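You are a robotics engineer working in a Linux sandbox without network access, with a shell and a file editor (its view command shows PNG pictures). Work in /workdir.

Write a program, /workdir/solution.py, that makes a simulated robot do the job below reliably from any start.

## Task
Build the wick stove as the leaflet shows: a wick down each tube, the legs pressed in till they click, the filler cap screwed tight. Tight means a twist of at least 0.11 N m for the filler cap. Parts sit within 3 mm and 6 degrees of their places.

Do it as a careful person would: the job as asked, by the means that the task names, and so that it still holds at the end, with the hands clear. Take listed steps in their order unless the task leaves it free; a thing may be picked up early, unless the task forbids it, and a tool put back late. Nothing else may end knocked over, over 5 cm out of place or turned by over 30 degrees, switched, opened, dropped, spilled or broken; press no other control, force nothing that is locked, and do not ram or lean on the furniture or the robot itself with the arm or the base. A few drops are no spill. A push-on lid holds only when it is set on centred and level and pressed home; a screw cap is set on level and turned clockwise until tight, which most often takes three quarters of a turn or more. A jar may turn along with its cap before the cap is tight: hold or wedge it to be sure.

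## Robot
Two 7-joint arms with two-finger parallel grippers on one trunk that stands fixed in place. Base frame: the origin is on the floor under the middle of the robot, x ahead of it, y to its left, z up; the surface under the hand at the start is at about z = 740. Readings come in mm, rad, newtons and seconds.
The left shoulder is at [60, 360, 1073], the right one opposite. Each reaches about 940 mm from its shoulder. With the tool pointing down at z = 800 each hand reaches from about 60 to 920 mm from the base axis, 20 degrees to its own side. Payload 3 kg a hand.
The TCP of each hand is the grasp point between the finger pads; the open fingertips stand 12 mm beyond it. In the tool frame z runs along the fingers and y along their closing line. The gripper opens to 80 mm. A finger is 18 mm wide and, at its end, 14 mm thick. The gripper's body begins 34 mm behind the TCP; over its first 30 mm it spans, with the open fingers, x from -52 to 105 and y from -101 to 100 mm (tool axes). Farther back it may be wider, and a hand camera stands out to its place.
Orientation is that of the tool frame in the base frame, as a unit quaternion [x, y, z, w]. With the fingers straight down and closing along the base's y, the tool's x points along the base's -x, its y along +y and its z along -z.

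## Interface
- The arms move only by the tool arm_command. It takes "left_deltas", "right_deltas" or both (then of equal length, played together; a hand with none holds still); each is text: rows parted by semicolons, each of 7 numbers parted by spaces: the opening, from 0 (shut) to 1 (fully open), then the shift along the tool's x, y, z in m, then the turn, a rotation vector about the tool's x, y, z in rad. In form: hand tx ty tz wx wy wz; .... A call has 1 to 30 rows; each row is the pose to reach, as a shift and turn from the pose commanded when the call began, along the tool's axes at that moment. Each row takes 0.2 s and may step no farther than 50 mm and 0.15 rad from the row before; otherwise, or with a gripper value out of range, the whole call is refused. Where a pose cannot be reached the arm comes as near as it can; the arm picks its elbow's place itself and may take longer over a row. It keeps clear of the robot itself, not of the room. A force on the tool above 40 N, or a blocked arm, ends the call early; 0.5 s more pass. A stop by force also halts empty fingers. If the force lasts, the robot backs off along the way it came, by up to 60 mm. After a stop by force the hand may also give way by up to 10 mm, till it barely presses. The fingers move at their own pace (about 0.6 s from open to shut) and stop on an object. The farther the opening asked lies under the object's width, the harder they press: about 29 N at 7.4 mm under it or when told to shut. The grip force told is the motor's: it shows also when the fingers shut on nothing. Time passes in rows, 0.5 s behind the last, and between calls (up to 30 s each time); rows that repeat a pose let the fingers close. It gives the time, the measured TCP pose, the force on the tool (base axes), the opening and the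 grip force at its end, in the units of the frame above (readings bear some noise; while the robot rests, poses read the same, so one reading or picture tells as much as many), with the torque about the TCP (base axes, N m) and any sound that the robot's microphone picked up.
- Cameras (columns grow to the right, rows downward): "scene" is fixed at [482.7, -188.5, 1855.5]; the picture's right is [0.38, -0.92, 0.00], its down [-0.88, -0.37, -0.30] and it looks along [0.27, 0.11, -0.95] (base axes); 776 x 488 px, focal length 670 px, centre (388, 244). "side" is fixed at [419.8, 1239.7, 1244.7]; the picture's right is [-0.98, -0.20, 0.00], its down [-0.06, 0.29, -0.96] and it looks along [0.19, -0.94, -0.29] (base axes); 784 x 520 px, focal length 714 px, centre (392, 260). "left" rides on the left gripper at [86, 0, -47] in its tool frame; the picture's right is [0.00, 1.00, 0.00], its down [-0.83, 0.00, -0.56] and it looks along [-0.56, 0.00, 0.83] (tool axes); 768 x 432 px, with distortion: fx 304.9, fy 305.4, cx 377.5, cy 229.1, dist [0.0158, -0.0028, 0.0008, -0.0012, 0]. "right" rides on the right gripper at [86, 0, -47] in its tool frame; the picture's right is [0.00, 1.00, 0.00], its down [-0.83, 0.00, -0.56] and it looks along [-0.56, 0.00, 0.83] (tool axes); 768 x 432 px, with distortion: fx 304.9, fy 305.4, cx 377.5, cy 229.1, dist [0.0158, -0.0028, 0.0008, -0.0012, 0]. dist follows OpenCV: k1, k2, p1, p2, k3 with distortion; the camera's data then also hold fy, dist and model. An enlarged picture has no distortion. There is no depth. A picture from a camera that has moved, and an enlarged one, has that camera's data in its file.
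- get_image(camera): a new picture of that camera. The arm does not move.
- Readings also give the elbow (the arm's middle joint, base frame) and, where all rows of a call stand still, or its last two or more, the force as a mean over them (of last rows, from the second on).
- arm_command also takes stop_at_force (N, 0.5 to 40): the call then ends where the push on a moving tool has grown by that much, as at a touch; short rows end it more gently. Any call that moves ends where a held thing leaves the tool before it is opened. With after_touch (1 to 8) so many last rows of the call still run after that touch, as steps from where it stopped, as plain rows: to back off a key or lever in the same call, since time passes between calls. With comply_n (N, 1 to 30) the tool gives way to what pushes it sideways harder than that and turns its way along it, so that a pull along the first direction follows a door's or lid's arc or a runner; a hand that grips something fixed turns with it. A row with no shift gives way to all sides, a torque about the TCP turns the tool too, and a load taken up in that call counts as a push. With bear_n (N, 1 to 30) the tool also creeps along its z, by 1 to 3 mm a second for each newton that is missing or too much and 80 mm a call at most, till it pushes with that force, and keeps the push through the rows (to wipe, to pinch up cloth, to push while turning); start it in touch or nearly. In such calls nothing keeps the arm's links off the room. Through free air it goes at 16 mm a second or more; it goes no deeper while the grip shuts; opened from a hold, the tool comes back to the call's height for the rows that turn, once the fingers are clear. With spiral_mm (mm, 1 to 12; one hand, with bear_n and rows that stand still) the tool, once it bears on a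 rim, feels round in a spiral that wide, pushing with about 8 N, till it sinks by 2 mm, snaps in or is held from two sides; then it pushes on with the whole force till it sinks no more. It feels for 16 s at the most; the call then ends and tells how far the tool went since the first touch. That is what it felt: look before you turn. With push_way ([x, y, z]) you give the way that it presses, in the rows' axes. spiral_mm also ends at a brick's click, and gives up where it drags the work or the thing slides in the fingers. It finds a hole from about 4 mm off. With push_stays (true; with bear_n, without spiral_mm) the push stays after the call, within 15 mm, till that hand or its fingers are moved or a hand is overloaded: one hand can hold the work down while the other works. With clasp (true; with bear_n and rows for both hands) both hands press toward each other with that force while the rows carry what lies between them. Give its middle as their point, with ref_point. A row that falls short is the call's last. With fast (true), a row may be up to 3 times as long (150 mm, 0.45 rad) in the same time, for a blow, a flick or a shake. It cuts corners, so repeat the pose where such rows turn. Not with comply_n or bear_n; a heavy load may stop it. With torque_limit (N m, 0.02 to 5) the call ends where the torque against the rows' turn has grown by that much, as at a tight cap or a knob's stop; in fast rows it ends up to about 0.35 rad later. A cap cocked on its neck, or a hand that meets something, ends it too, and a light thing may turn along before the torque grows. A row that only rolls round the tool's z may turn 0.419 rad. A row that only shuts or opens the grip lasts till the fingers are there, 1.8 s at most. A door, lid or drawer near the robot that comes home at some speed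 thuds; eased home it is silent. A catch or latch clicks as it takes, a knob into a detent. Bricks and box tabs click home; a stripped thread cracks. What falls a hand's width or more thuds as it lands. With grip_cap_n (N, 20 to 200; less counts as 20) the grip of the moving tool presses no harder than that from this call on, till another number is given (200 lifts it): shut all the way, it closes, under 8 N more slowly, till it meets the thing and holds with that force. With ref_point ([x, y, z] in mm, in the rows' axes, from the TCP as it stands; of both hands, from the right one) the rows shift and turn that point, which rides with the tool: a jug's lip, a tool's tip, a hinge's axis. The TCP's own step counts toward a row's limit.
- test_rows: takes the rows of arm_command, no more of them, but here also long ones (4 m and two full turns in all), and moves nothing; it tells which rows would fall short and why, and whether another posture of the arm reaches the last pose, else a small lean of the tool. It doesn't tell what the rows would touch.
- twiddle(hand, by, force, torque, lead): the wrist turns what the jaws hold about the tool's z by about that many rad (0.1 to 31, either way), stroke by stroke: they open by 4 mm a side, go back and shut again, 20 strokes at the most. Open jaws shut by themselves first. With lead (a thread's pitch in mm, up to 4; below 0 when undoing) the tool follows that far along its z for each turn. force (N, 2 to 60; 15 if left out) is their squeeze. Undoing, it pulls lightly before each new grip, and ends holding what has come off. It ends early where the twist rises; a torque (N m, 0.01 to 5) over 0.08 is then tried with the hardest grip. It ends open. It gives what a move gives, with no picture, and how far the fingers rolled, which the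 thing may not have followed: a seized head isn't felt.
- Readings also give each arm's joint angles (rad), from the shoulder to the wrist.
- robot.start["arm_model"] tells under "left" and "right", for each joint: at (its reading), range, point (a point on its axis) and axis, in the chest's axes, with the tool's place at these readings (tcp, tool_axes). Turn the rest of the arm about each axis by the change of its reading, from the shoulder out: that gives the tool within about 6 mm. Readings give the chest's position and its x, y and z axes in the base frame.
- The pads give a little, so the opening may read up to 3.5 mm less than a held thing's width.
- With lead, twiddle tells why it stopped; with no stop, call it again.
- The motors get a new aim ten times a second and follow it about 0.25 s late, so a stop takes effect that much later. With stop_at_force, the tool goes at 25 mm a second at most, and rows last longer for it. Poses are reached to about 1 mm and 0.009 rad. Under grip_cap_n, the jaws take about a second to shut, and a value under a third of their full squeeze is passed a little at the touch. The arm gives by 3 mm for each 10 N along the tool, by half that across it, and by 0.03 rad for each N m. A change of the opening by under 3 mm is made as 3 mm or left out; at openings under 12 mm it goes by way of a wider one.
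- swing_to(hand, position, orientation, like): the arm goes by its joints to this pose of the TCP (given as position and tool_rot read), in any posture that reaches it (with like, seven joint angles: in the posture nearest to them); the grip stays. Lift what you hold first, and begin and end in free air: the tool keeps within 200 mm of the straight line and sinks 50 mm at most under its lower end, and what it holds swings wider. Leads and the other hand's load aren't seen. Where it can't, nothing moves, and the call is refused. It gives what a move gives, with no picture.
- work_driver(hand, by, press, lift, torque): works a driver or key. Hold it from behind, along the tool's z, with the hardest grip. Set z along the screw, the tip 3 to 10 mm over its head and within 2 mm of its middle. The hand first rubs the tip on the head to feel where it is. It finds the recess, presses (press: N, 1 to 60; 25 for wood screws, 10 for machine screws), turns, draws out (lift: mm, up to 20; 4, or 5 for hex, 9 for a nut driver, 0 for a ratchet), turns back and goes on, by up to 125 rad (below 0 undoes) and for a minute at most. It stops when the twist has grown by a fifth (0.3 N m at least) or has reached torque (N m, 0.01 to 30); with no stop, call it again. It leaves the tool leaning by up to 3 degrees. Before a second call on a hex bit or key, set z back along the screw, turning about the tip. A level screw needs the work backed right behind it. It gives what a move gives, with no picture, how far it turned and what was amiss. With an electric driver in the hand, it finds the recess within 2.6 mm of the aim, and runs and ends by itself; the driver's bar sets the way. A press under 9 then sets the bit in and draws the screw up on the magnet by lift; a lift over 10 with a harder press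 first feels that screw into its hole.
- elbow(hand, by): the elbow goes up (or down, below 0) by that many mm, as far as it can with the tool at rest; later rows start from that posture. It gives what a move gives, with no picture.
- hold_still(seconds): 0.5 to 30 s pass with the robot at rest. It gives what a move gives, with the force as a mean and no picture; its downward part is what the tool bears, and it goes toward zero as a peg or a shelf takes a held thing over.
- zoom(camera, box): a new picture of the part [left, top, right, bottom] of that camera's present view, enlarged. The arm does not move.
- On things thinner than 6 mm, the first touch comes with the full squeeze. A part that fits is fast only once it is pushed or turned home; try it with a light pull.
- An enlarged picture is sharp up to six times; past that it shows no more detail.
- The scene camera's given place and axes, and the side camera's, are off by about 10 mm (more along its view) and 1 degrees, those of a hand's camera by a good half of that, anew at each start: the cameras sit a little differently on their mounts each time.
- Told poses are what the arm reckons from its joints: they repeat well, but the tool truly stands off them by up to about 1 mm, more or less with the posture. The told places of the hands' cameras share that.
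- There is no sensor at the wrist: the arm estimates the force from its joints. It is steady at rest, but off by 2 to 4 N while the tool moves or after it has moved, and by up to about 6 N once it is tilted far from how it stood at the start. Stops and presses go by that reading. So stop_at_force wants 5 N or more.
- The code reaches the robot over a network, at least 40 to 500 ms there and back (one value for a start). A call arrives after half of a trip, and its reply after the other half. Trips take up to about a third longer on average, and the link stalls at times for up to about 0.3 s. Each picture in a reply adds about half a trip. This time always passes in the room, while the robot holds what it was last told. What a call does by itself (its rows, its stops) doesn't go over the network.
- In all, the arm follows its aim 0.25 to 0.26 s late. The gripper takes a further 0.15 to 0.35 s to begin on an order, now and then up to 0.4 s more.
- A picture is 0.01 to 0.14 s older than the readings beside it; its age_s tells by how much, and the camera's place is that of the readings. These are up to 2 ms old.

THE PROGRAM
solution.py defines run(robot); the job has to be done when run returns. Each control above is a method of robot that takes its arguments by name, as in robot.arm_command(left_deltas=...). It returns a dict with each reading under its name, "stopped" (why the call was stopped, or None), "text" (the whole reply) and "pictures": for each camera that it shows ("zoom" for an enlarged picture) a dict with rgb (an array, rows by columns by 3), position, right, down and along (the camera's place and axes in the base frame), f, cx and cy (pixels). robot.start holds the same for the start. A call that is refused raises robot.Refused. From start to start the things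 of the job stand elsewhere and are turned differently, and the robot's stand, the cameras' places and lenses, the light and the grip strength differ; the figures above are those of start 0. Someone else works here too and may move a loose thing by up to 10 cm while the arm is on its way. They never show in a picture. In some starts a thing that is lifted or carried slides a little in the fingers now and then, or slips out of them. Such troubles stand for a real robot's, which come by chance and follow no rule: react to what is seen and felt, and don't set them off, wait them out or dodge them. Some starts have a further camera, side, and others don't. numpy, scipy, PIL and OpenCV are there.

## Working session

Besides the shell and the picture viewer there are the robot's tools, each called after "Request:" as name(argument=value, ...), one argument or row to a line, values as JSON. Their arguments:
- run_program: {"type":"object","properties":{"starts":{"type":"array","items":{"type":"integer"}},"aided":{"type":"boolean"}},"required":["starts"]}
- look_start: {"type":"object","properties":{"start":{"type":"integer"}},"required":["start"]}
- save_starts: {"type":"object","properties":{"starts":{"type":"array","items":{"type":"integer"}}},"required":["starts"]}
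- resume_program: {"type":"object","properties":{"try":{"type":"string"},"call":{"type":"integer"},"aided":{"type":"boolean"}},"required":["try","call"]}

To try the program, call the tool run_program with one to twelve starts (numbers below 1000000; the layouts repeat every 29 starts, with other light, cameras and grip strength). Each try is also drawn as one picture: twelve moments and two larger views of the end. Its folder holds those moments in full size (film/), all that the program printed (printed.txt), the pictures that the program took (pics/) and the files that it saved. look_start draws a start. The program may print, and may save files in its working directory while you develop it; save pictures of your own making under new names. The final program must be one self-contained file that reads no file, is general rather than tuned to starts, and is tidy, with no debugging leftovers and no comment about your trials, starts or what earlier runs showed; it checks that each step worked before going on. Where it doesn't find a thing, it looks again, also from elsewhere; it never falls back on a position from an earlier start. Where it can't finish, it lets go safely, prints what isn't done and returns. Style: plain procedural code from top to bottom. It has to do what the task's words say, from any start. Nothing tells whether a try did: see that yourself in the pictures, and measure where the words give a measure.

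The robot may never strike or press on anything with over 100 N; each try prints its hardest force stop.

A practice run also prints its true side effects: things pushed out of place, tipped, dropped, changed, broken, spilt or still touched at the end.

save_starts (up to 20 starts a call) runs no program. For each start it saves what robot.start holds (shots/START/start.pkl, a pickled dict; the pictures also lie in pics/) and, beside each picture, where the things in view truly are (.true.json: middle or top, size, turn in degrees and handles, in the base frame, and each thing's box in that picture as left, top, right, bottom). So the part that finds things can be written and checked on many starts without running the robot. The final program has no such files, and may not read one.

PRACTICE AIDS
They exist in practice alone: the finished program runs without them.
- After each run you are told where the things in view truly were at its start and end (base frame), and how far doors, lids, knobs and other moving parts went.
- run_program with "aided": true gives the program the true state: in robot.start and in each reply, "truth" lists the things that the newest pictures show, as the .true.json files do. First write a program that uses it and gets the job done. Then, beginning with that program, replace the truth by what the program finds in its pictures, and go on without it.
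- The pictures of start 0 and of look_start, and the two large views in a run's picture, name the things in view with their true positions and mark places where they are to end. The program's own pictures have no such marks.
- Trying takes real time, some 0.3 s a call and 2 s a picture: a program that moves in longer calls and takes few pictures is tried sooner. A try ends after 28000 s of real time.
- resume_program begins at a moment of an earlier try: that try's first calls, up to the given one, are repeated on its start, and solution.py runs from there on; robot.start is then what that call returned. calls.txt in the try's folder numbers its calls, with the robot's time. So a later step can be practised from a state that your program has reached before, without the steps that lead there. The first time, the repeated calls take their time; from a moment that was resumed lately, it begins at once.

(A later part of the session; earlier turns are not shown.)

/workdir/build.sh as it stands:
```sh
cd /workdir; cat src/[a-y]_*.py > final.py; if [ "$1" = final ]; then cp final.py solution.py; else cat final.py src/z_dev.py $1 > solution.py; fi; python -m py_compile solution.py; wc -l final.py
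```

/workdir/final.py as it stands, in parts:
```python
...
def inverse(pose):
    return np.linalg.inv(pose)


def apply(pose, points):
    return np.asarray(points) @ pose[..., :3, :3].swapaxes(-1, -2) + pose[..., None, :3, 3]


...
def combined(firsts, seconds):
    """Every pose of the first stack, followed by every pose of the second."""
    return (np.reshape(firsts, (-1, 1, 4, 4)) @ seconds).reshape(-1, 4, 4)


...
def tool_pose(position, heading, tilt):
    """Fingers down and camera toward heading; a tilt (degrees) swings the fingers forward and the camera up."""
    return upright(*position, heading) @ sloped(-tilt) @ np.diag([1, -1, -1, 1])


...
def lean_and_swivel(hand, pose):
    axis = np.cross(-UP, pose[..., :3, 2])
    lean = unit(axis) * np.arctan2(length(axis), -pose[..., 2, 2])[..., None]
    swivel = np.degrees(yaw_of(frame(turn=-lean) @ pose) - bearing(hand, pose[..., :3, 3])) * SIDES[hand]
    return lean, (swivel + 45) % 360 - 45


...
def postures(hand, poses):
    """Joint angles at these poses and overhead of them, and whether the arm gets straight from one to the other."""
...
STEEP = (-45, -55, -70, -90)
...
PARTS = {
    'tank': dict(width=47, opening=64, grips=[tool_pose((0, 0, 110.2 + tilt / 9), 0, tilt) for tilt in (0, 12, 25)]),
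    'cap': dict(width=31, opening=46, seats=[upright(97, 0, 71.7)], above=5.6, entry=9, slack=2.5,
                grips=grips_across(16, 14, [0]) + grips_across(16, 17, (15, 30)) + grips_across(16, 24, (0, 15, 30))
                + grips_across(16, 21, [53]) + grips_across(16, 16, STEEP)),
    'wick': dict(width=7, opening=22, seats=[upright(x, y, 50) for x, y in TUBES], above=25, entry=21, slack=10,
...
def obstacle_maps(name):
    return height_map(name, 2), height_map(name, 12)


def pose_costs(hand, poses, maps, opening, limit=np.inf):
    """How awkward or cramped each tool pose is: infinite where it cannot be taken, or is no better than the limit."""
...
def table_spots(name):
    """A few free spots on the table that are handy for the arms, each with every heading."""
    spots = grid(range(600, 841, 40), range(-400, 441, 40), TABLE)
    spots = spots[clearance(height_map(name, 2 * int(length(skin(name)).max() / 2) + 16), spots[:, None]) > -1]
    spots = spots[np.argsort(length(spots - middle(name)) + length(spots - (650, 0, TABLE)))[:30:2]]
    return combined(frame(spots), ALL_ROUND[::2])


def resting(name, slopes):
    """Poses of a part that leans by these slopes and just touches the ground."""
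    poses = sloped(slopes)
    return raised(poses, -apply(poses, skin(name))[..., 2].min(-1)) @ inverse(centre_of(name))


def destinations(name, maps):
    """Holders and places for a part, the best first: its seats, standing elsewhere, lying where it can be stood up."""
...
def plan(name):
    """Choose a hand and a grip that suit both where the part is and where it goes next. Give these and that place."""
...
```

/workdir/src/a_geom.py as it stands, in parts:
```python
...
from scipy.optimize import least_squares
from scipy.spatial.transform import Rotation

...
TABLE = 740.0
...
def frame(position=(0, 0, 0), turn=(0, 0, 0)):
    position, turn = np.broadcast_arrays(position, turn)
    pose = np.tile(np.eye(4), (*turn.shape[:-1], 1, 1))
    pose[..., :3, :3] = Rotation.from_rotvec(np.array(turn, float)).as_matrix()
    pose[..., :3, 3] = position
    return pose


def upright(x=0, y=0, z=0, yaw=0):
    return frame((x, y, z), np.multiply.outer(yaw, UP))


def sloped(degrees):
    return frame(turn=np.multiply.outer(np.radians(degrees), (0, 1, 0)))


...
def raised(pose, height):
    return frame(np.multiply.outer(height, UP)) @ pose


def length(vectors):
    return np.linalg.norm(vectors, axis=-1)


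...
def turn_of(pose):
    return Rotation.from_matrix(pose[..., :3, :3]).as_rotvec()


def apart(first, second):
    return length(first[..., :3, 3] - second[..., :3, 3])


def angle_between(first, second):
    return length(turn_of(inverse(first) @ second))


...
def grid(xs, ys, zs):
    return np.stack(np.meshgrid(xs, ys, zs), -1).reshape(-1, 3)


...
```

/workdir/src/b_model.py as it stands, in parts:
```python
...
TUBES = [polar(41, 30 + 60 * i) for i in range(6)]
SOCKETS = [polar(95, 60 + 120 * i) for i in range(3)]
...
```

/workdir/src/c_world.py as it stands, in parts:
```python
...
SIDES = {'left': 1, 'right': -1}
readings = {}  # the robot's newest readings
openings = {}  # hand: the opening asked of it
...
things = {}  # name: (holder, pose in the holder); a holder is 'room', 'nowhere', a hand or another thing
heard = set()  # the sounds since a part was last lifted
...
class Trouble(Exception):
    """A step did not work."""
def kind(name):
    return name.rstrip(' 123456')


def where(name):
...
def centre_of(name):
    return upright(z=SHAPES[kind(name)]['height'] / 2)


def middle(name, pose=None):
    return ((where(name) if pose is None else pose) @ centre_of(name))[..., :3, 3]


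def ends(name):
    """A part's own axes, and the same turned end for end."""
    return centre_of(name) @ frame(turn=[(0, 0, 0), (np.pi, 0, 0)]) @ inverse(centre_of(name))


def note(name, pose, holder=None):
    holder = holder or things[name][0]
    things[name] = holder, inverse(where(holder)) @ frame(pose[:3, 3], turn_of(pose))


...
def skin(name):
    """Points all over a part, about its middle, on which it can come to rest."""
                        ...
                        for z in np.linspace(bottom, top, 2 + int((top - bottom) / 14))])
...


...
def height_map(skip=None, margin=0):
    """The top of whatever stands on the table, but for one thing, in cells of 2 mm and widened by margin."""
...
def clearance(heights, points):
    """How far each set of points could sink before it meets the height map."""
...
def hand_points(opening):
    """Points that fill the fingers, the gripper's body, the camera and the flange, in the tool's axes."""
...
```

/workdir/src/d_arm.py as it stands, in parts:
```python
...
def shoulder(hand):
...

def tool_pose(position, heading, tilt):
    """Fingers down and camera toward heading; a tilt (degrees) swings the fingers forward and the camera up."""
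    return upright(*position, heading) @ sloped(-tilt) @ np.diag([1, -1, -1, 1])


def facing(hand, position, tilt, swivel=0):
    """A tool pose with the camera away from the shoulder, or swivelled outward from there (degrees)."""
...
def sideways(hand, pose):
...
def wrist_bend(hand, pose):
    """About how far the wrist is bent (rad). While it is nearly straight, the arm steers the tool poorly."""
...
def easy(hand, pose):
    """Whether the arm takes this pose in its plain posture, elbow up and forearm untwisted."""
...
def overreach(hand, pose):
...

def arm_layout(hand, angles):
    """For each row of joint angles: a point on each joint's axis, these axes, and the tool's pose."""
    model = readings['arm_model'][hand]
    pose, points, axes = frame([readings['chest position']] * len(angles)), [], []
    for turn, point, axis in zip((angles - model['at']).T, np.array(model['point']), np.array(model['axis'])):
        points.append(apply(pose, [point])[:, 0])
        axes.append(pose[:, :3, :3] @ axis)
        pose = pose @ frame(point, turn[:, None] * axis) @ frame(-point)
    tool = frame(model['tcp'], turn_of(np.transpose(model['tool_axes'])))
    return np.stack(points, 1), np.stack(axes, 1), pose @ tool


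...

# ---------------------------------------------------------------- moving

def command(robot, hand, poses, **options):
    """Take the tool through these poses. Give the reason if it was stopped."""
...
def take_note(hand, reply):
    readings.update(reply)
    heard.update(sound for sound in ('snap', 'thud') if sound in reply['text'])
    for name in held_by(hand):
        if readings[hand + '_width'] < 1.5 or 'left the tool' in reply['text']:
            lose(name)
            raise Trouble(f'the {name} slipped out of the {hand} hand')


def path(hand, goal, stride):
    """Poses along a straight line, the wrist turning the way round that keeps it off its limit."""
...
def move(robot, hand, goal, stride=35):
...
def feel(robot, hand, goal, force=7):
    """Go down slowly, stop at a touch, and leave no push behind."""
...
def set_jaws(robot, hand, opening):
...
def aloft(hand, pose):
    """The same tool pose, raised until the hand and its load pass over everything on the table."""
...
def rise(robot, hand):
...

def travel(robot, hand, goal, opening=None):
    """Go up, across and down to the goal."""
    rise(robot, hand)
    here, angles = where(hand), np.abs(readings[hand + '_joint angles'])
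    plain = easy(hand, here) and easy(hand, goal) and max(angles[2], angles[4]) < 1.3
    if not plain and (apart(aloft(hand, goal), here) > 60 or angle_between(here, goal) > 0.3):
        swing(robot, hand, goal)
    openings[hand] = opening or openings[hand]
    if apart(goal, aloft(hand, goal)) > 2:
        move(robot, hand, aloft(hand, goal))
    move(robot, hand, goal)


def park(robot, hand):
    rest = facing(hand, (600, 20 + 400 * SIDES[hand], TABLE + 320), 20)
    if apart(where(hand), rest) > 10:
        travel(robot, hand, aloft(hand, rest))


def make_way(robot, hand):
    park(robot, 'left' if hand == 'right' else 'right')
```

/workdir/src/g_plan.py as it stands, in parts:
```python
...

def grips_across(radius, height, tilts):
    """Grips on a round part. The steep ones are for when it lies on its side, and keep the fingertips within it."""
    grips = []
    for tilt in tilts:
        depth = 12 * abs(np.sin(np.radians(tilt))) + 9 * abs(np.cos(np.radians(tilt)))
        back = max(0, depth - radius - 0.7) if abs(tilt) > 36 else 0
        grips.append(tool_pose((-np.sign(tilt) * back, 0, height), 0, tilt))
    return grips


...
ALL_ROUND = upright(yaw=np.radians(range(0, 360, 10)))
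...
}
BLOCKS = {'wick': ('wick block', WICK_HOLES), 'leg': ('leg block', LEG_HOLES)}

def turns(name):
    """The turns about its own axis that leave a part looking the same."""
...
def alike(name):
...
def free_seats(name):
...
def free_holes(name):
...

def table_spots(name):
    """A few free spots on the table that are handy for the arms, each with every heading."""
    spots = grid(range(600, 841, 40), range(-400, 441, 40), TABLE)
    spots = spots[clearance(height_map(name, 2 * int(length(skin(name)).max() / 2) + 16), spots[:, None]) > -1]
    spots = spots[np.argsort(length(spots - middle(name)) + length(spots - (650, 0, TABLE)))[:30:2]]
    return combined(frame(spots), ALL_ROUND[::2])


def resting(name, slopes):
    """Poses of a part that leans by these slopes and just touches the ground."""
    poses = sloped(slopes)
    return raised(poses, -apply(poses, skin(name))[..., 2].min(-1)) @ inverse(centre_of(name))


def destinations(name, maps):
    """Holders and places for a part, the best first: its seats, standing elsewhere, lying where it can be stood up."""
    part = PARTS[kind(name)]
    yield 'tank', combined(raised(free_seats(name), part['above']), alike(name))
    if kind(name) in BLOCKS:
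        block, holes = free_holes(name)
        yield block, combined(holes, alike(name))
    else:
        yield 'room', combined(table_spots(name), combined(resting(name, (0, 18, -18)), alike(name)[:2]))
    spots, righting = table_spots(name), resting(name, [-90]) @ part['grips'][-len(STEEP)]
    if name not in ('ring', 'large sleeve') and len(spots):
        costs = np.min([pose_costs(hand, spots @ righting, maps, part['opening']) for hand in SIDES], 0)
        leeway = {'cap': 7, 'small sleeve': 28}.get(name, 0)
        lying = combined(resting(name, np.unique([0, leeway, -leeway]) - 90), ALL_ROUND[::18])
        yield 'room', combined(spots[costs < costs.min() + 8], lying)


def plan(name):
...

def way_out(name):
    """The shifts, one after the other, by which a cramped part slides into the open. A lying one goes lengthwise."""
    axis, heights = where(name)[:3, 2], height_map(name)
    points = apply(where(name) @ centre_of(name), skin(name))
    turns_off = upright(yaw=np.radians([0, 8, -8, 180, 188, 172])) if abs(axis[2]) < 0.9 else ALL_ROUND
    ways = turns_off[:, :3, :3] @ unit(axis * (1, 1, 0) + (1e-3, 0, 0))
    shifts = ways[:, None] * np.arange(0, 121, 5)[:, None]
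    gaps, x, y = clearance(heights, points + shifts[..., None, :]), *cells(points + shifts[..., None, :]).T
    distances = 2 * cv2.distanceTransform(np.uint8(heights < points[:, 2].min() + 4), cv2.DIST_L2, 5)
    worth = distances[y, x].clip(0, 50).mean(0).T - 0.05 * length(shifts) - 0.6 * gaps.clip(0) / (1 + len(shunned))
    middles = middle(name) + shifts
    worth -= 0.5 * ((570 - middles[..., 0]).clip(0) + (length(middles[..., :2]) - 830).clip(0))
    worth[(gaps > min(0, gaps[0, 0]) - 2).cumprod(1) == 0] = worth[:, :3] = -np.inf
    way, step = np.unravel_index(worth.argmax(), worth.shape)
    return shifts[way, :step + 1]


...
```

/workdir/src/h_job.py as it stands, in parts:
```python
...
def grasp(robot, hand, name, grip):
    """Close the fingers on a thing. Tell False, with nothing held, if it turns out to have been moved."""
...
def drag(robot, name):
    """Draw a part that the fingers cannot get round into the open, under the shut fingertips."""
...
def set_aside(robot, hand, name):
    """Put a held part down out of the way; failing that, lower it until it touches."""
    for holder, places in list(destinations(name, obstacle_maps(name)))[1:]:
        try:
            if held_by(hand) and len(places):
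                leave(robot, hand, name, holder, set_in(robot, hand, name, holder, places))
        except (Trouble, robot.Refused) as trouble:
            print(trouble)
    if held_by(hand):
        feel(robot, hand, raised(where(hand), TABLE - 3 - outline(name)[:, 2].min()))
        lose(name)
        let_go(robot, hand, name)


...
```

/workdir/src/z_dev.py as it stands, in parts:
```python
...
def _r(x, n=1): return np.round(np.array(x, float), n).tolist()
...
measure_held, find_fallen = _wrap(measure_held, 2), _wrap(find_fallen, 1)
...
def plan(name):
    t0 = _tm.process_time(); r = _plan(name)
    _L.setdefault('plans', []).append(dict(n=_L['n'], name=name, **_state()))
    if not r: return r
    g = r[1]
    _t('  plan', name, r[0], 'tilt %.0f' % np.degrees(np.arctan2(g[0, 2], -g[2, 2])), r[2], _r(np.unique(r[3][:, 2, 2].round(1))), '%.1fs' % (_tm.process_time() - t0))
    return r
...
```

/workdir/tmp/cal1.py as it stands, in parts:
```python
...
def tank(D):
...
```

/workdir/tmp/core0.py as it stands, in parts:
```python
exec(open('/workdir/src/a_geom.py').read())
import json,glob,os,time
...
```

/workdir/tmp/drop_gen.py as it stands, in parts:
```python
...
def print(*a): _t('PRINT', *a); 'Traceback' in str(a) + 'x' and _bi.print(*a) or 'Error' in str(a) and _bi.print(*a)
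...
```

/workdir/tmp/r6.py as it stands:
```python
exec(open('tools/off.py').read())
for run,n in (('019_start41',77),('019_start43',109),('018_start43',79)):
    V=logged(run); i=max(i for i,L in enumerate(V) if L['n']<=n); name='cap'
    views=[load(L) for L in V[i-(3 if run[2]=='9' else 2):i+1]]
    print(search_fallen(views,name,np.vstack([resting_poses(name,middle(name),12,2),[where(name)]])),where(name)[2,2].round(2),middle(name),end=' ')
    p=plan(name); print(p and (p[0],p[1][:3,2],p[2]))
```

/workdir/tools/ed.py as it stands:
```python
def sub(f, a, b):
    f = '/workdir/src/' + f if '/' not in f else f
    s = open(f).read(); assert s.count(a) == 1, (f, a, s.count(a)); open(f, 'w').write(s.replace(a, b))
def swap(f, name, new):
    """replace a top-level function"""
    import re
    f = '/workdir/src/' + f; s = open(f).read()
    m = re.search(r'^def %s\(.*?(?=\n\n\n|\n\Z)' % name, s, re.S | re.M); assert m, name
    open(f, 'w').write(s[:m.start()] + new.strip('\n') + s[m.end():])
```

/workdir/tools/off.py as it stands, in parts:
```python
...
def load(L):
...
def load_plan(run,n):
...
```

```bash
cd /workdir && cat > tmp/r7.py <<'E'
exec(open('tools/off.py').read())
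name=load_plan('019_start41',184); maps=obstacle_maps(name)
for h,pl in destinations(name,maps): print(h,len(pl))
grip=combined(ends(name),PARTS['cap']['grips'])[17]
for hand in SIDES: print(pose_costs(hand,pl@grip,maps,46).reshape(-1,6))
print(pl[::6,:3,3], (pl@grip)[1::6,:3,2])
print(plan(name))
spots, righting = table_spots(name), resting(name, [-90]) @ PARTS['cap']['grips'][-len(STEEP)]
for hand in SIDES: print(pose_costs(hand, spots @ righting, maps, 46).reshape(-1,18).round())
print(spots[::18,:2,3])
E
python tmp/r7.py
```

```text
tank 36
room 1620
room 30
[[inf inf inf inf inf inf]
 [inf inf inf inf inf inf]
 [inf inf inf inf inf inf]
 [inf inf inf inf inf inf]
 [inf inf inf inf inf inf]]
[[inf inf inf inf inf inf]
 [inf inf inf inf inf inf]
 [inf inf inf inf inf inf]
 [inf inf inf inf inf inf]
 [inf inf inf inf inf inf]]
[[598.1  189.25 758.02]
 [601.9  189.25 758.02]
 [605.46 329.46 758.02]
 [601.9  330.75 758.02]
 [801.9  290.75 758.02]] [[ 0.09  0.49 -0.87]
 [-0.09  0.49 -0.87]
 [-0.25 -0.43 -0.87]
 [-0.09 -0.49 -0.87]
 [-0.09 -0.49 -0.87]]
None
[[inf inf inf inf inf inf inf inf inf inf inf inf inf 69. 67. inf inf inf]
 [inf inf inf inf inf inf inf inf inf inf inf inf inf inf inf inf inf inf]
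 [inf inf inf inf inf inf inf inf inf inf inf inf inf inf inf inf inf inf]
 [inf inf 80. 72. 72. inf inf inf inf inf inf inf inf inf inf inf inf inf]
 [inf inf inf inf inf inf inf inf inf inf inf inf inf inf inf inf inf inf]
 [inf inf inf inf inf inf inf inf inf inf inf inf inf inf inf inf inf inf]
 [inf inf inf inf inf inf inf inf inf inf inf inf inf inf inf inf inf inf]
 [inf inf inf inf inf inf inf inf inf inf inf inf inf inf inf inf inf inf]
 [inf inf inf inf inf inf inf inf inf inf inf inf inf inf inf inf inf inf]
 [inf inf inf inf 66. inf inf inf inf inf inf inf inf inf inf inf inf inf]
 [inf inf inf inf inf inf inf inf inf inf inf inf inf inf inf inf inf inf]
 [inf inf inf inf inf inf inf inf inf inf inf inf inf inf inf inf inf inf]
 [inf inf inf inf inf inf inf inf inf inf inf inf inf inf inf inf inf inf]
 [inf inf inf inf inf inf inf inf inf inf inf inf inf inf inf inf inf inf]
 [inf inf inf inf inf inf inf inf inf inf inf inf inf inf inf inf inf inf]]
[[inf inf inf inf inf inf inf inf inf inf inf inf inf inf inf inf inf inf]
 [inf inf inf inf inf inf inf inf inf inf inf inf inf inf inf inf inf inf]
 [inf inf inf inf inf inf inf inf inf inf inf inf inf inf inf inf inf inf]
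 [inf inf inf inf inf inf inf inf inf inf inf inf inf inf inf inf inf inf]
 [inf inf inf inf inf inf inf inf inf inf inf inf inf inf inf inf inf inf]
 [inf inf inf inf inf inf inf inf inf inf inf inf inf inf inf inf inf inf]
 [inf inf inf inf inf inf inf 86. inf inf inf inf inf inf inf inf inf inf]
 [inf inf inf inf inf inf inf inf inf inf inf inf inf inf inf inf inf inf]
 [inf inf inf inf inf inf inf inf inf inf inf inf inf inf inf inf inf inf]
 [inf inf inf inf inf inf inf inf inf inf inf inf inf inf inf inf inf inf]
 [inf inf inf inf inf inf inf inf inf inf inf inf inf inf inf inf inf inf]
 [inf inf inf inf inf inf inf inf inf inf inf inf inf inf inf inf inf inf]
 [inf inf inf inf inf inf inf inf inf inf inf inf inf inf inf inf inf inf]
 [inf inf inf inf inf inf inf inf inf inf inf inf inf inf inf inf inf inf]
 [inf inf inf inf inf inf inf inf inf inf inf inf inf inf inf inf inf inf]]
[[ 600.  200.]
 [ 640.  240.]
 [ 680.  240.]
 [ 600.  320.]
 [ 760.  240.]
 [ 760.  280.]
 [ 680. -120.]
 [ 800.  240.]
 [ 840.  160.]
 [ 800.  280.]
 [ 800.  -80.]
 [ 840.  -40.]
 [ 760.  360.]
 [ 800.  360.]
 [ 760.  400.]]
```

```bash
cd /workdir && python - <<'E'
exec(open('tools/ed.py').read())
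sub('src/g_plan.py',"""        yield 'room', combined(spots[costs < costs.min() + 8], lying)
""","""        yield 'room', combined(spots[costs < costs.min() + 8], lying)
        yield 'room', combined(spots, lying)
""")
E
time python tmp/r6.py; python -c "
import pickle;s=pickle.load(open('shots/0/start.pkl','rb'));print(s['arm_model']['left']['range'],s['arm_model']['right']['range'])"
```

```text
True -1.0 [612.76 250.03 751.32] None
True -1.0 [573.65  48.89 751.15] ('left', array([0.8, 0. , 0.6]), 'room')
True -1.0 [685.58 -85.09 800.8 ] None
[[-2.86234, 2.86234], [-1.72788, 1.72788], [-2.86234, 2.86234], [0.10472, 3.03687], [-2.86234, 2.86234], [-0.57596, 3.12414], [-3.64774, 2.07694]] [[-2.86234, 2.86234], [-1.72788, 1.72788], [-2.86234, 2.86234], [0.10472, 3.03687], [-2.86234, 2.86234], [-0.57596, 3.12414], [-3.64774, 2.07694]]
real	0m40.734s
user	0m39.194s
sys	0m1.763s
```

```bash
cd /workdir && cp -r src src_v2 && cat > tmp/r8.py <<'E'
exec(open('tools/off.py').read())
from scipy.spatial.distance import cdist
name=load_plan('019_start41',184)
for nm,lows,hs,H,tl,hd,op in (('wick',(-60,-75,-90,-120),(12,20),50,(0,20,30),0,22),('leg',(-45,-60,-90,-120,-180),(20,50,70),100,(10,20,30),0,26),('small',(-60,-90,-120,-150,-180),(16,25),50,(0,20,30),0,72),('cap',(-180,-165,-150),(0,7),14,(0,15,30),np.pi/2,46)):
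  for lo in lows:
    out=[]
    for t in tl:
      for h in hs:
        g=tool_pose((0,0,h),0,lo); k=tool_pose((0,0,H),hd,t)
        d=cdist(apply(g,hand_points(op)),apply(k,hand_points(op))).min(); out.append(round(d))
      th=(-lo+(t if hd==0 else 0))
      for giver,taker in (('left','right'),('right','left'))[:1+(hd>0)]:
        A=tool_pose((620,0,1140),SIDES[giver]*np.pi/2,-th/2); B=A@inverse(g)@k
        for hand,P in ((giver,A),(taker,B)):
            q,_,ok=postures(hand,P[None]); out.append('%s sw%.0f q5-7 %s'%('' if ok[0] else 'NO',lean_and_swivel(hand,P)[1],q[0,4:].round(1)))
    print(nm,lo,*out)
E
python tmp/r8.py
```

```text
wick -60 4 2  sw123 q5-7 [ 0.5  1.  -1.3]  sw302 q5-7 [0.5 1.1 1.8] 8 3  sw123 q5-7 [ 0.8  1.  -1.5]  sw302 q5-7 [0.7 1.  1.7] 6 3  sw123 q5-7 [ 0.9  1.  -1.6]  sw302 q5-7 [0.9 1.  1.6]
wick -75 6 4  sw123 q5-7 [ 0.7  1.  -1.5]  sw301 q5-7 [0.7 1.  1.7] 15 7  sw123 q5-7 [ 0.9  1.  -1.6]  sw302 q5-7 [0.9 1.  1.5] 14 6  sw123 q5-7 [ 1.1  1.  -1.7]  sw302 q5-7 [1.  1.  1.5]
wick -90 16 8  sw123 q5-7 [ 0.9  1.  -1.6]  sw301 q5-7 [0.9 1.  1.6] 15 7  sw123 q5-7 [ 1.1  1.  -1.8]  sw301 q5-7 [1.1 1.  1.4] 14 6  sw123 q5-7 [ 1.2  1.  -1.9]  sw302 q5-7 [1.2 1.1 1.3]
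wick -120 12 4  sw123 q5-7 [ 1.2  1.  -1.9]  sw301 q5-7 [1.2 1.1 1.3] 10 2  sw123 q5-7 [ 1.4  1.1 -2. ]  sw301 q5-7 [1.4 1.1 1.2] 10 4  sw123 q5-7 [ 1.5  1.1 -2.1]  sw301 q5-7 [1.5 1.2 1.1]
leg -45 1 2 1  sw123 q5-7 [ 0.5  1.  -1.3]  sw302 q5-7 [0.5 1.1 1.9] 2 1 0  sw123 q5-7 [ 0.6  1.  -1.4]  sw302 q5-7 [0.6 1.1 1.8] 1 1 0  sw123 q5-7 [ 0.7  1.  -1.5]  sw302 q5-7 [0.7 1.  1.7]
leg -60 4 7 1  sw123 q5-7 [ 0.7  1.  -1.4]  sw302 q5-7 [0.6 1.1 1.7] 4 8 3  sw123 q5-7 [ 0.8  1.  -1.5]  sw302 q5-7 [0.7 1.  1.7] 6 9 3  sw123 q5-7 [ 0.9  1.  -1.6]  sw302 q5-7 [0.9 1.  1.6]
leg -90 40 28 8  sw123 q5-7 [ 1.   1.  -1.7]  sw301 q5-7 [1.  1.  1.5] 40 27 7  sw123 q5-7 [ 1.1  1.  -1.8]  sw301 q5-7 [1.1 1.  1.4] 40 26 6  sw123 q5-7 [ 1.2  1.  -1.9]  sw302 q5-7 [1.2 1.1 1.3]
leg -120 53 23 3  sw123 q5-7 [ 1.3  1.1 -1.9]  sw301 q5-7 [1.3 1.1 1.2] 52 22 2  sw123 q5-7 [ 1.4  1.1 -2. ]  sw301 q5-7 [1.4 1.1 1.2] 51 22 4  sw123 q5-7 [ 1.5  1.1 -2.1]  sw301 q5-7 [1.5 1.2 1.1]
leg -180 55 25 5  sw123 q5-7 [ 1.8  1.4 -2.3]  sw301 q5-7 [1.8 1.4 0.9] 54 24 4  sw123 q5-7 [ 1.9  1.5 -2.3]  sw301 q5-7 [1.8 1.5 0.8] 53 23 4  sw123 q5-7 [ 1.9  1.5 -2.4]  sw301 q5-7 [1.9 1.6 0.8]
small -60 3 2  sw123 q5-7 [ 0.5  1.  -1.3]  sw302 q5-7 [0.5 1.1 1.8] 6 1  sw123 q5-7 [ 0.8  1.  -1.5]  sw302 q5-7 [0.7 1.  1.7] 6 1  sw123 q5-7 [ 0.9  1.  -1.6]  sw302 q5-7 [0.9 1.  1.6]
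small -90 12 3  sw123 q5-7 [ 0.9  1.  -1.6]  sw301 q5-7 [0.9 1.  1.6] 11 3  sw123 q5-7 [ 1.1  1.  -1.8]  sw302 q5-7 [1.1 1.  1.4] 10 1  sw123 q5-7 [ 1.2  1.  -1.9]  sw302 q5-7 [1.2 1.1 1.3]
small -120 8 2  sw123 q5-7 [ 1.2  1.  -1.9]  sw301 q5-7 [1.2 1.1 1.3] 6 2  sw123 q5-7 [ 1.4  1.1 -2. ]  sw301 q5-7 [1.4 1.1 1.2] 7 1  sw123 q5-7 [ 1.5  1.1 -2.1]  sw301 q5-7 [1.5 1.2 1.1]
small -150 7 2  sw123 q5-7 [ 1.5  1.1 -2.1]  sw301 q5-7 [1.5 1.2 1.1] 7 2  sw123 q5-7 [ 1.7  1.3 -2.2]  sw301 q5-7 [1.6 1.3 1. ] 6 3  sw123 q5-7 [ 1.8  1.3 -2.2]  sw301 q5-7 [1.7 1.4 0.9]
small -180 10 1  sw123 q5-7 [ 1.8  1.3 -2.2]  sw301 q5-7 [1.7 1.4 0.9] 8 0  sw123 q5-7 [ 1.9  1.5 -2.3]  sw301 q5-7 [1.9 1.5 0.8] 7 2  sw123 q5-7 [ 1.9  1.5 -2.4]  sw301 q5-7 [1.9 1.6 0.8]
cap -180 20 20  sw123 q5-7 [ 1.8  1.3 -2.2]  sw212 q5-7 [ 1.7  1.3 -0.7]  sw123 q5-7 [ 1.8  1.3 -2.2] NO sw32 q5-7 [1.7 1.3 2.5] 18 18  sw123 q5-7 [ 1.8  1.3 -2.2]  sw197 q5-7 [ 1.5  1.6 -0.6]  sw123 q5-7 [ 1.8  1.3 -2.2] NO sw47 q5-7 [2.  1.1 2.4] 17 14  sw123 q5-7 [ 1.8  1.3 -2.2]  sw182 q5-7 [ 1.4  1.8 -0.5]  sw123 q5-7 [ 1.8  1.3 -2.2] NO sw62 q5-7 [2.3 0.9 2.2]
cap -165 18 18  sw123 q5-7 [ 1.6  1.2 -2.2]  sw212 q5-7 [ 1.6  1.2 -0.6]  sw123 q5-7 [ 1.6  1.2 -2.2] NO sw32 q5-7 [1.6 1.2 2.6] 16 16  sw123 q5-7 [ 1.6  1.2 -2.2]  sw199 q5-7 [ 1.4  1.5 -0.5]  sw123 q5-7 [ 1.6  1.2 -2.2] NO sw45 q5-7 [1.9 1.  2.4] 15 12  sw123 q5-7 [ 1.6  1.2 -2.2]  sw186 q5-7 [ 1.3  1.8 -0.4]  sw123 q5-7 [ 1.6  1.2 -2.2] NO sw59 q5-7 [2.2 0.7 2.2]
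cap -150 17 14  sw123 q5-7 [ 1.5  1.1 -2.1]  sw212 q5-7 [ 1.5  1.2 -0.5]  sw123 q5-7 [ 1.5  1.1 -2.1] NO sw32 q5-7 [1.5 1.2 2.6] 15 12  sw123 q5-7 [ 1.5  1.1 -2.1]  sw201 q5-7 [ 1.3  1.4 -0.4]  sw123 q5-7 [ 1.5  1.1 -2.1] NO sw44 q5-7 [1.7 0.9 2.5] 13 11  sw123 q5-7 [ 1.5  1.1 -2.1]  sw189 q5-7 [ 1.2  1.7 -0.3]  sw123 q5-7 [ 1.5  1.1 -2.1] NO sw55 q5-7 [2.1 0.6 2.3]
```

```bash
cd /workdir && cat tools/ed.py && python - <<'E'
exec(open('tools/ed.py').read())
import re
f='src/d_arm.py'
s=open(f).read()
a=s.index('def arm_layout'); b=s.index('# ---------------------------------------------------------------- moving')
s=s[:a]+s[b:]
open(f,'w').write(s)
sub(f,'''def tool_pose(''','''def other_hand(hand):
    return 'left' if hand == 'right' else 'right'


def tool_pose(''')
sub(f,"heard.update(sound for sound in ('snap', 'thud') if sound in reply['text'])","heard.update({'snap'} if 'snap' in reply['text'] else ())")
swap(f,'swing','''def parking(hand):
    return aloft(hand, facing(hand, (600, 20 + 400 * SIDES[hand], TABLE + 320), 20))


def untwist(robot, hand):
    """Bring the arm back into its plain posture, high above the table."""
    command(robot, hand, path(hand, raised(where(hand), 100), 25))
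    goal = raised(parking(hand), 80)
    take_note(hand, robot.swing_to(hand=hand, position=goal[:3, 3].tolist(), like=robot.start[hand + '_joint angles'],
                                   orientation=Rotation.from_rotvec(turn_of(goal)).as_quat().tolist()))
''')
swap(f,'travel','''def travel(robot, hand, goal, opening=None):
    """Go up, across and down to the goal."""
    rise(robot, hand)
    twist = np.abs(readings[hand + '_joint angles'])[[2, 4]].max()
    if twist > 1.3 and easy(hand, where(hand)) and apart(aloft(hand, goal), where(hand)) > 60:
        untwist(robot, hand)
    openings[hand] = opening or openings[hand]
    if apart(goal, aloft(hand, goal)) > 2:
        move(robot, hand, aloft(hand, goal))
    move(robot, hand, goal)
''')
swap(f,'park','''def park(robot, hand):
    if length((where(hand) - parking(hand))[:2, 3]) > 10 or angle_between(where(hand), parking(hand)) > 0.1:
        travel(robot, hand, parking(hand))
''')
sub(f,"park(robot, 'left' if hand == 'right' else 'right')","park(robot, other_hand(hand))")

f='src/g_plan.py'
swap(f,'grips_across','''def grips_across(radius, heights, tilts):
    """Grips on a round part. Those from its side keep the fingertips within it, as it may lie on the table."""
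    grips = []
    for height in heights:
        for tilt in tilts:
            depth = 12 * abs(np.sin(np.radians(tilt))) + 9 * abs(np.cos(np.radians(tilt)))
            back = max(0, depth - radius - 0.7) if abs(tilt + 90) < 20 else 0
            grips.append(tool_pose((back, 0, height), 0, tilt))
    return grips
''')
s=open(f).read()
a=s.index('STEEP = '); b=s.index('BLOCKS = ')
s=s[:a]+'''# width: what the jaws read on it. opening: how wide they come to it. seats: where it ends on the tank.
# above: how far over its seat it is let go. entry: how far it goes in till there. slack: how much higher it may stop.
# grips: tool poses on it, the best first. low_grips: those that leave its top free for the other hand.
PARTS = {
    'tank': dict(
        width=47, opening=64, grips=[tool_pose((0, 0, 110.2 + tilt / 9), 0, tilt) for tilt in (0, 12, 25)]),
    'cap': dict(
        width=31, opening=46, seats=[upright(97, 0, 71.7)], above=5.6, entry=9, slack=2.5,
        grips=grips_across(16, [14], [0]) + grips_across(16, [17], (15, 30)) + grips_across(16, [24], (0, 15, 30))
        + grips_across(16, (11, 0), (-90, -75, -105)),
        low_grips=grips_across(16, (6, -2), (180, 195, 210))),
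    'wick': dict(
        width=7, opening=22, seats=[upright(x, y, 50) for x, y in TUBES], above=25, entry=21, slack=10,
        grips=grips_across(4, [50], (20, 10, 30, 0)) + grips_across(4, (50, 32), (-90, -60)),
        low_grips=grips_across(4, [12], (-90, -105, -120, -150))),
    'small sleeve': dict(
        width=55, opening=72, seats=[upright(z=95)], above=0, entry=18, slack=3,
        grips=grips_across(28, [50], (20, 10, 30, 0, -90, -75, -105, -60)),
        low_grips=grips_across(28, [14], (-90, -105, -120, -150, 180))),
    'large sleeve': dict(
        width=4, opening=15, seats=[upright(z=95)], above=0, entry=18, slack=3,
        grips=[tool_pose((0, y, 64), 0, tilt) for tilt in (20, 30, 36, 0) for y in (-55.3, 55.3)],
        low_grips=[]),
    'leg': dict(
        width=11, opening=26, seats=[upright(x, y, 50.5) for x, y in SOCKETS], above=0, entry=20, slack=10,
        grips=grips_across(5.5, [100], (20, 10, 30)) + grips_across(5.5, (75, 105), (-90, -75, -60)),
        low_grips=grips_across(5.5, (45, 15), (-90, -105, -120, -150, 180))),
    'ring': dict(
        width=5, opening=22, seats=[upright(z=168.3)], above=0, entry=14, slack=3,
        grips=[tool_pose((56, 0, 21), np.pi, tilt) for tilt in (10, 0, 20, 30)]
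        + [tool_pose((56, 0, 21), 0, tilt) for tilt in (0, -15, 20)],
        low_grips=[tool_pose((56, 0, 16), heading, tilt) for tilt in (180, 195) for heading in (0, np.pi)]),
}
'''+s[b:]
open(f,'w').write(s)
swap(f,'pose_costs','''def pose_costs(hand, poses, maps, opening):
    """How awkward or cramped each tool pose is: infinite where it cannot be taken."""
    spare = -np.maximum(overreach(hand, poses), overreach(hand, raised(poses, 70)))
    tip, flange = (SIDES[hand] * (poses[:, 1, 3] - back * poses[:, 1, 2]) for back in (0, 207))
    costs = 0.3 * (20 - spare).clip(0) + 20 * sideways(hand, poses) + 60 * abs(poses[:, 2, 1])
    costs += 0.02 * abs(lean_and_swivel(hand, poses)[1]) + 20 * (0.3 - abs(wrist_bend(hand, poses))).clip(0)
    for pose in shunned:
        costs += 30 * ((apart(pose, poses) < 20) & (angle_between(pose, poses) < 0.4))
    open_ = easy(hand, poses) & (spare > 2) & (np.minimum(tip, flange) > -200) & (flange < np.maximum(tip + 10, 480))
    tight, roomy = (clearance(heights, apply(poses[open_], hand_points(opening))) for heights in maps)
    costs[open_] += np.where(tight > -2, 8 * (3 - tight).clip(0) + 0.5 * (10 - roomy).clip(0, 20), np.inf)
    return np.where(open_, costs, np.inf)


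def grip_costs(hand, name, poses, grips, maps):
    """For each grip: the cost of the handiest of these poses of the part, and that pose."""
    costs = np.array([pose_costs(hand, poses @ grip, maps, PARTS[kind(name)]['opening']) for grip in grips])
    return costs.min(1), poses[costs.argmin(1)]
''')
swap(f,'table_spots','''def table_spots(name):
    """A few free spots on the table that are handy for both arms, each with every heading."""
    spots = grid(range(600, 841, 30), range(-390, 421, 30), TABLE)
    spots = spots[clearance(height_map(name, 2 * int(length(skin(name)).max() / 2) + 20), spots[:, None]) > -1]
    spots = spots[np.argsort(np.max([length(spots - shoulder(hand)) for hand in SIDES], 0))[:8]]
    return combined(frame(spots), ALL_ROUND[::2])
''')
s=open(f).read()
a=s.index('def resting('); b=s.index('def way_out')
s=s[:a]+'''def destinations(name):
    """Holders and places for a part, the best first: its seats, standing elsewhere, or lying in the open.

    A cap cannot be passed from hand to hand while held from the side, so it is laid down to topple onto its top.
    """
    yield 'tank', combined(raised(free_seats(name), PARTS[kind(name)]['above']), alike(name))
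    if kind(name) in BLOCKS:
        block, holes = free_holes(name)
        yield block, combined(holes, alike(name))
    else:
        yield 'room', table_spots(name)
    lying = sloped(-115 if name == 'cap' else -90)
    yield 'room', table_spots(name) @ raised(lying, -apply(lying, skin(name))[:, 2].min()) @ inverse(centre_of(name))


def plan(name):
    """Choose a hand and a grip that suit both where the part is and where it goes next, and note its pose to match.

    Give these, the grip for the other hand if that has to take the part over, and the holder and places that suit.
    """
    part, maps = PARTS[kind(name)], obstacle_maps(name)
    grips, low = part['grips'] + part['low_grips'], len(part['grips'])
    taking = {hand: grip_costs(hand, name, where(name) @ alike(name), grips, maps) for hand in SIDES}
    for holder, places in destinations(name):
        options = []
        setting = {hand: grip_costs(hand, name, where(holder) @ places, grips, maps)[0] for hand in SIDES if len(places)}
        for hand in setting:
            for i, cost in enumerate(taking[hand][0] + max(0, -middle(name)[1] * SIDES[hand] / 15)):
                options.append((cost + i + setting[hand][i], hand, i, i))
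                if i >= low:
                    options += [(cost + i + 50 + j + setting[other_hand(hand)][j], hand, i, j) for j in range(low)]
        if options and min(options)[0] < np.inf:
            _, hand, i, j = min(options)
            note(name, taking[hand][1][i])
            return hand, grips[i], None if i == j else grips[j], holder, places
    return None


'''+s[b:]
open(f,'w').write(s)

f='src/h_job.py'
swap(f,'pick','''def hand_over(robot, giver, name, grip):
    """Hold a part out to the other hand, which takes it with this grip."""
    taker, part = other_hand(giver), PARTS[kind(name)]
    tilt = -10 - np.degrees(np.arccos(-things[name][1][2, 2])) / 2.25
    travel(robot, giver, tool_pose((620, 0, TABLE + 400), SIDES[giver] * np.pi / 2, tilt))
    measure_held(robot, giver, name)
    goals, points = where(name) @ turns(name) @ grip, hand_points(part['opening'])
    gaps = [cdist(apply(where(giver), points), apply(goal, points)).min() for goal in goals]
    goal = goals[np.argmax(np.minimum(gaps, 20) - abs(lean_and_swivel(taker, goals)[1] - 220) / 30)]
    travel(robot, taker, goal @ upright(z=-130), part['opening'])
    move(robot, taker, goal @ upright(z=-50), 15)
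    feel(robot, taker, goal)
    if apart(where(taker), goal) < 4 and abs(set_jaws(robot, taker, 0) - part['width']) < 2.5:
        note(name, where(name), taker)
    idle = other_hand(things[name][0])
    set_jaws(robot, idle, part['opening'])
    move(robot, idle, where(idle) @ upright(z=-130), 15)
    park(robot, idle)
    if idle == taker:
        raise Trouble(f'the {taker} hand did not get hold of the {name}')


def pick(robot, name):
    """Lift a part. Give the holder and places that suit the way it is held."""
    for _ in range(6):
        choice = plan(name)
        if not choice:
            drag(robot, name)
            raise Trouble(f'the {name} was too cramped to grip')
        hand, grip, next_grip, holder, places = choice
        if grasp(robot, hand, name, grip):
            note(name, where(name), hand)
            heard.clear()
            move(robot, hand, raised(where(hand), 30), 10)
            rise(robot, hand)
            if next_grip is not None:
                hand_over(robot, hand, name, next_grip)
            measure_held(robot, things[name][0], name)
            return things[name][0], holder, places
    raise Trouble(f'the {name} does not stay put')
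''')
sub(f,"list(destinations(name, obstacle_maps(name)))[1:]","list(destinations(name))[1:]")
sub('src/a_geom.py',"from scipy.spatial.transform","from scipy.spatial.distance import cdist\nfrom scipy.spatial.transform")
sub('src/z_dev.py',"r[2], _r(np.unique(r[3][:, 2, 2].round(1)))","'' if r[2] is None else 'HANDOVER', r[3], _r(np.unique(r[4][:, 2, 2].round(1)))")
E
grep -n "postures\|overhead\|swing(\|STEEP\|resting(" src/*.py; cat > tmp/r6.py <<'E'
exec(open('tools/off.py').read())
for run in sorted(glob.glob('runs/01[89]*')):
    run=run[5:]
    if not os.path.exists('runs/%s/plans.pkl'%run): continue
    for P in pickle.load(open('runs/%s/plans.pkl'%run,'rb')) or []:
        name=load_plan(run,P['n'])
        if where(name)[2,2]>.95: continue
        t=time.time(); p=plan(name)
        print(run,P['n'],name,middle(name).round(),'slope %.0f'%np.degrees(np.arccos(where(name)[2,2])),p and (p[0],round(np.degrees(np.arctan2(p[1][0, 2], -p[1][2, 2]))),p[1][2,3],p[2] is not None,p[3],p[4][0,2,2].round(1)),'%.1fs'%(time.time()-t))
E
python tmp/r6.py
```

```text
def sub(f, a, b):
    f = '/workdir/src/' + f if '/' not in f else f
    s = open(f).read(); assert s.count(a) == 1, (f, a, s.count(a)); open(f, 'w').write(s.replace(a, b))
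def swap(f, name, new):
    """replace a top-level function"""
    import re
    f = '/workdir/src/' + f; s = open(f).read()
    m = re.search(r'^def %s\(.*?(?=\n\n\n|\n\Z)' % name, s, re.S | re.M); assert m, name
    open(f, 'w').write(s[:m.start()] + new.strip('\n') + s[m.end():])
src/d_arm.py:141:def swing(robot, hand, goal):
src/d_arm.py:143:    command(robot, hand, path(hand, overhead(hand, where(hand)), 25))
src/d_arm.py:144:    above, angles = overhead(hand, goal), postures(hand, goal[None])[1][0]
src/d_arm.py:155:        swing(robot, hand, goal)
src/g_plan.py:19:STEEP = (-45, -55, -70, -90)
src/g_plan.py:27:                + grips_across(16, 21, [53]) + grips_across(16, 16, STEEP)),
src/g_plan.py:29:                 grips=grips_across(4, 50, (20, 10, 30, 0)) + grips_across(4, 52, STEEP)),
src/g_plan.py:31:                         grips=grips_across(28, 50, (20, 10, 30, 0)) + grips_across(28, 52, STEEP)),
src/g_plan.py:35:                grips=grips_across(5.5, 100, (20, 10, 30)) + grips_across(5.5, 105, STEEP)
src/g_plan.py:36:                + grips_across(5.5, 80, STEEP)),
src/g_plan.py:88:        angles, _, reached = postures(hand, poses[odd])
src/g_plan.py:102:def resting(name, slopes):
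src/g_plan.py:116:        yield 'room', combined(table_spots(name), combined(resting(name, (0, 18, -18)), alike(name)[:2]))
src/g_plan.py:117:    spots, righting = table_spots(name), resting(name, [-90]) @ part['grips'][-len(STEEP)]
src/g_plan.py:121:        lying = combined(resting(name, np.unique([0, leeway, -leeway]) - 90), ALL_ROUND[::18])Traceback (most recent call last):
  File "<stdin>", line 14, in <module>
  File "<string>", line 7, in swap
FileNotFoundError: [Errno 2] No such file or directory: '/workdir/src/src/d_arm.py'
Traceback (most recent call last):
  File "/workdir/tmp/r6.py", line 8, in <module>
    t=time.time(); p=plan(name)
                     ~~~~^^^^^^
  File "<string>", line 1034, in plan
  File "<string>", line 987, in pose_costs
NameError: name 'postures' is not defined
```

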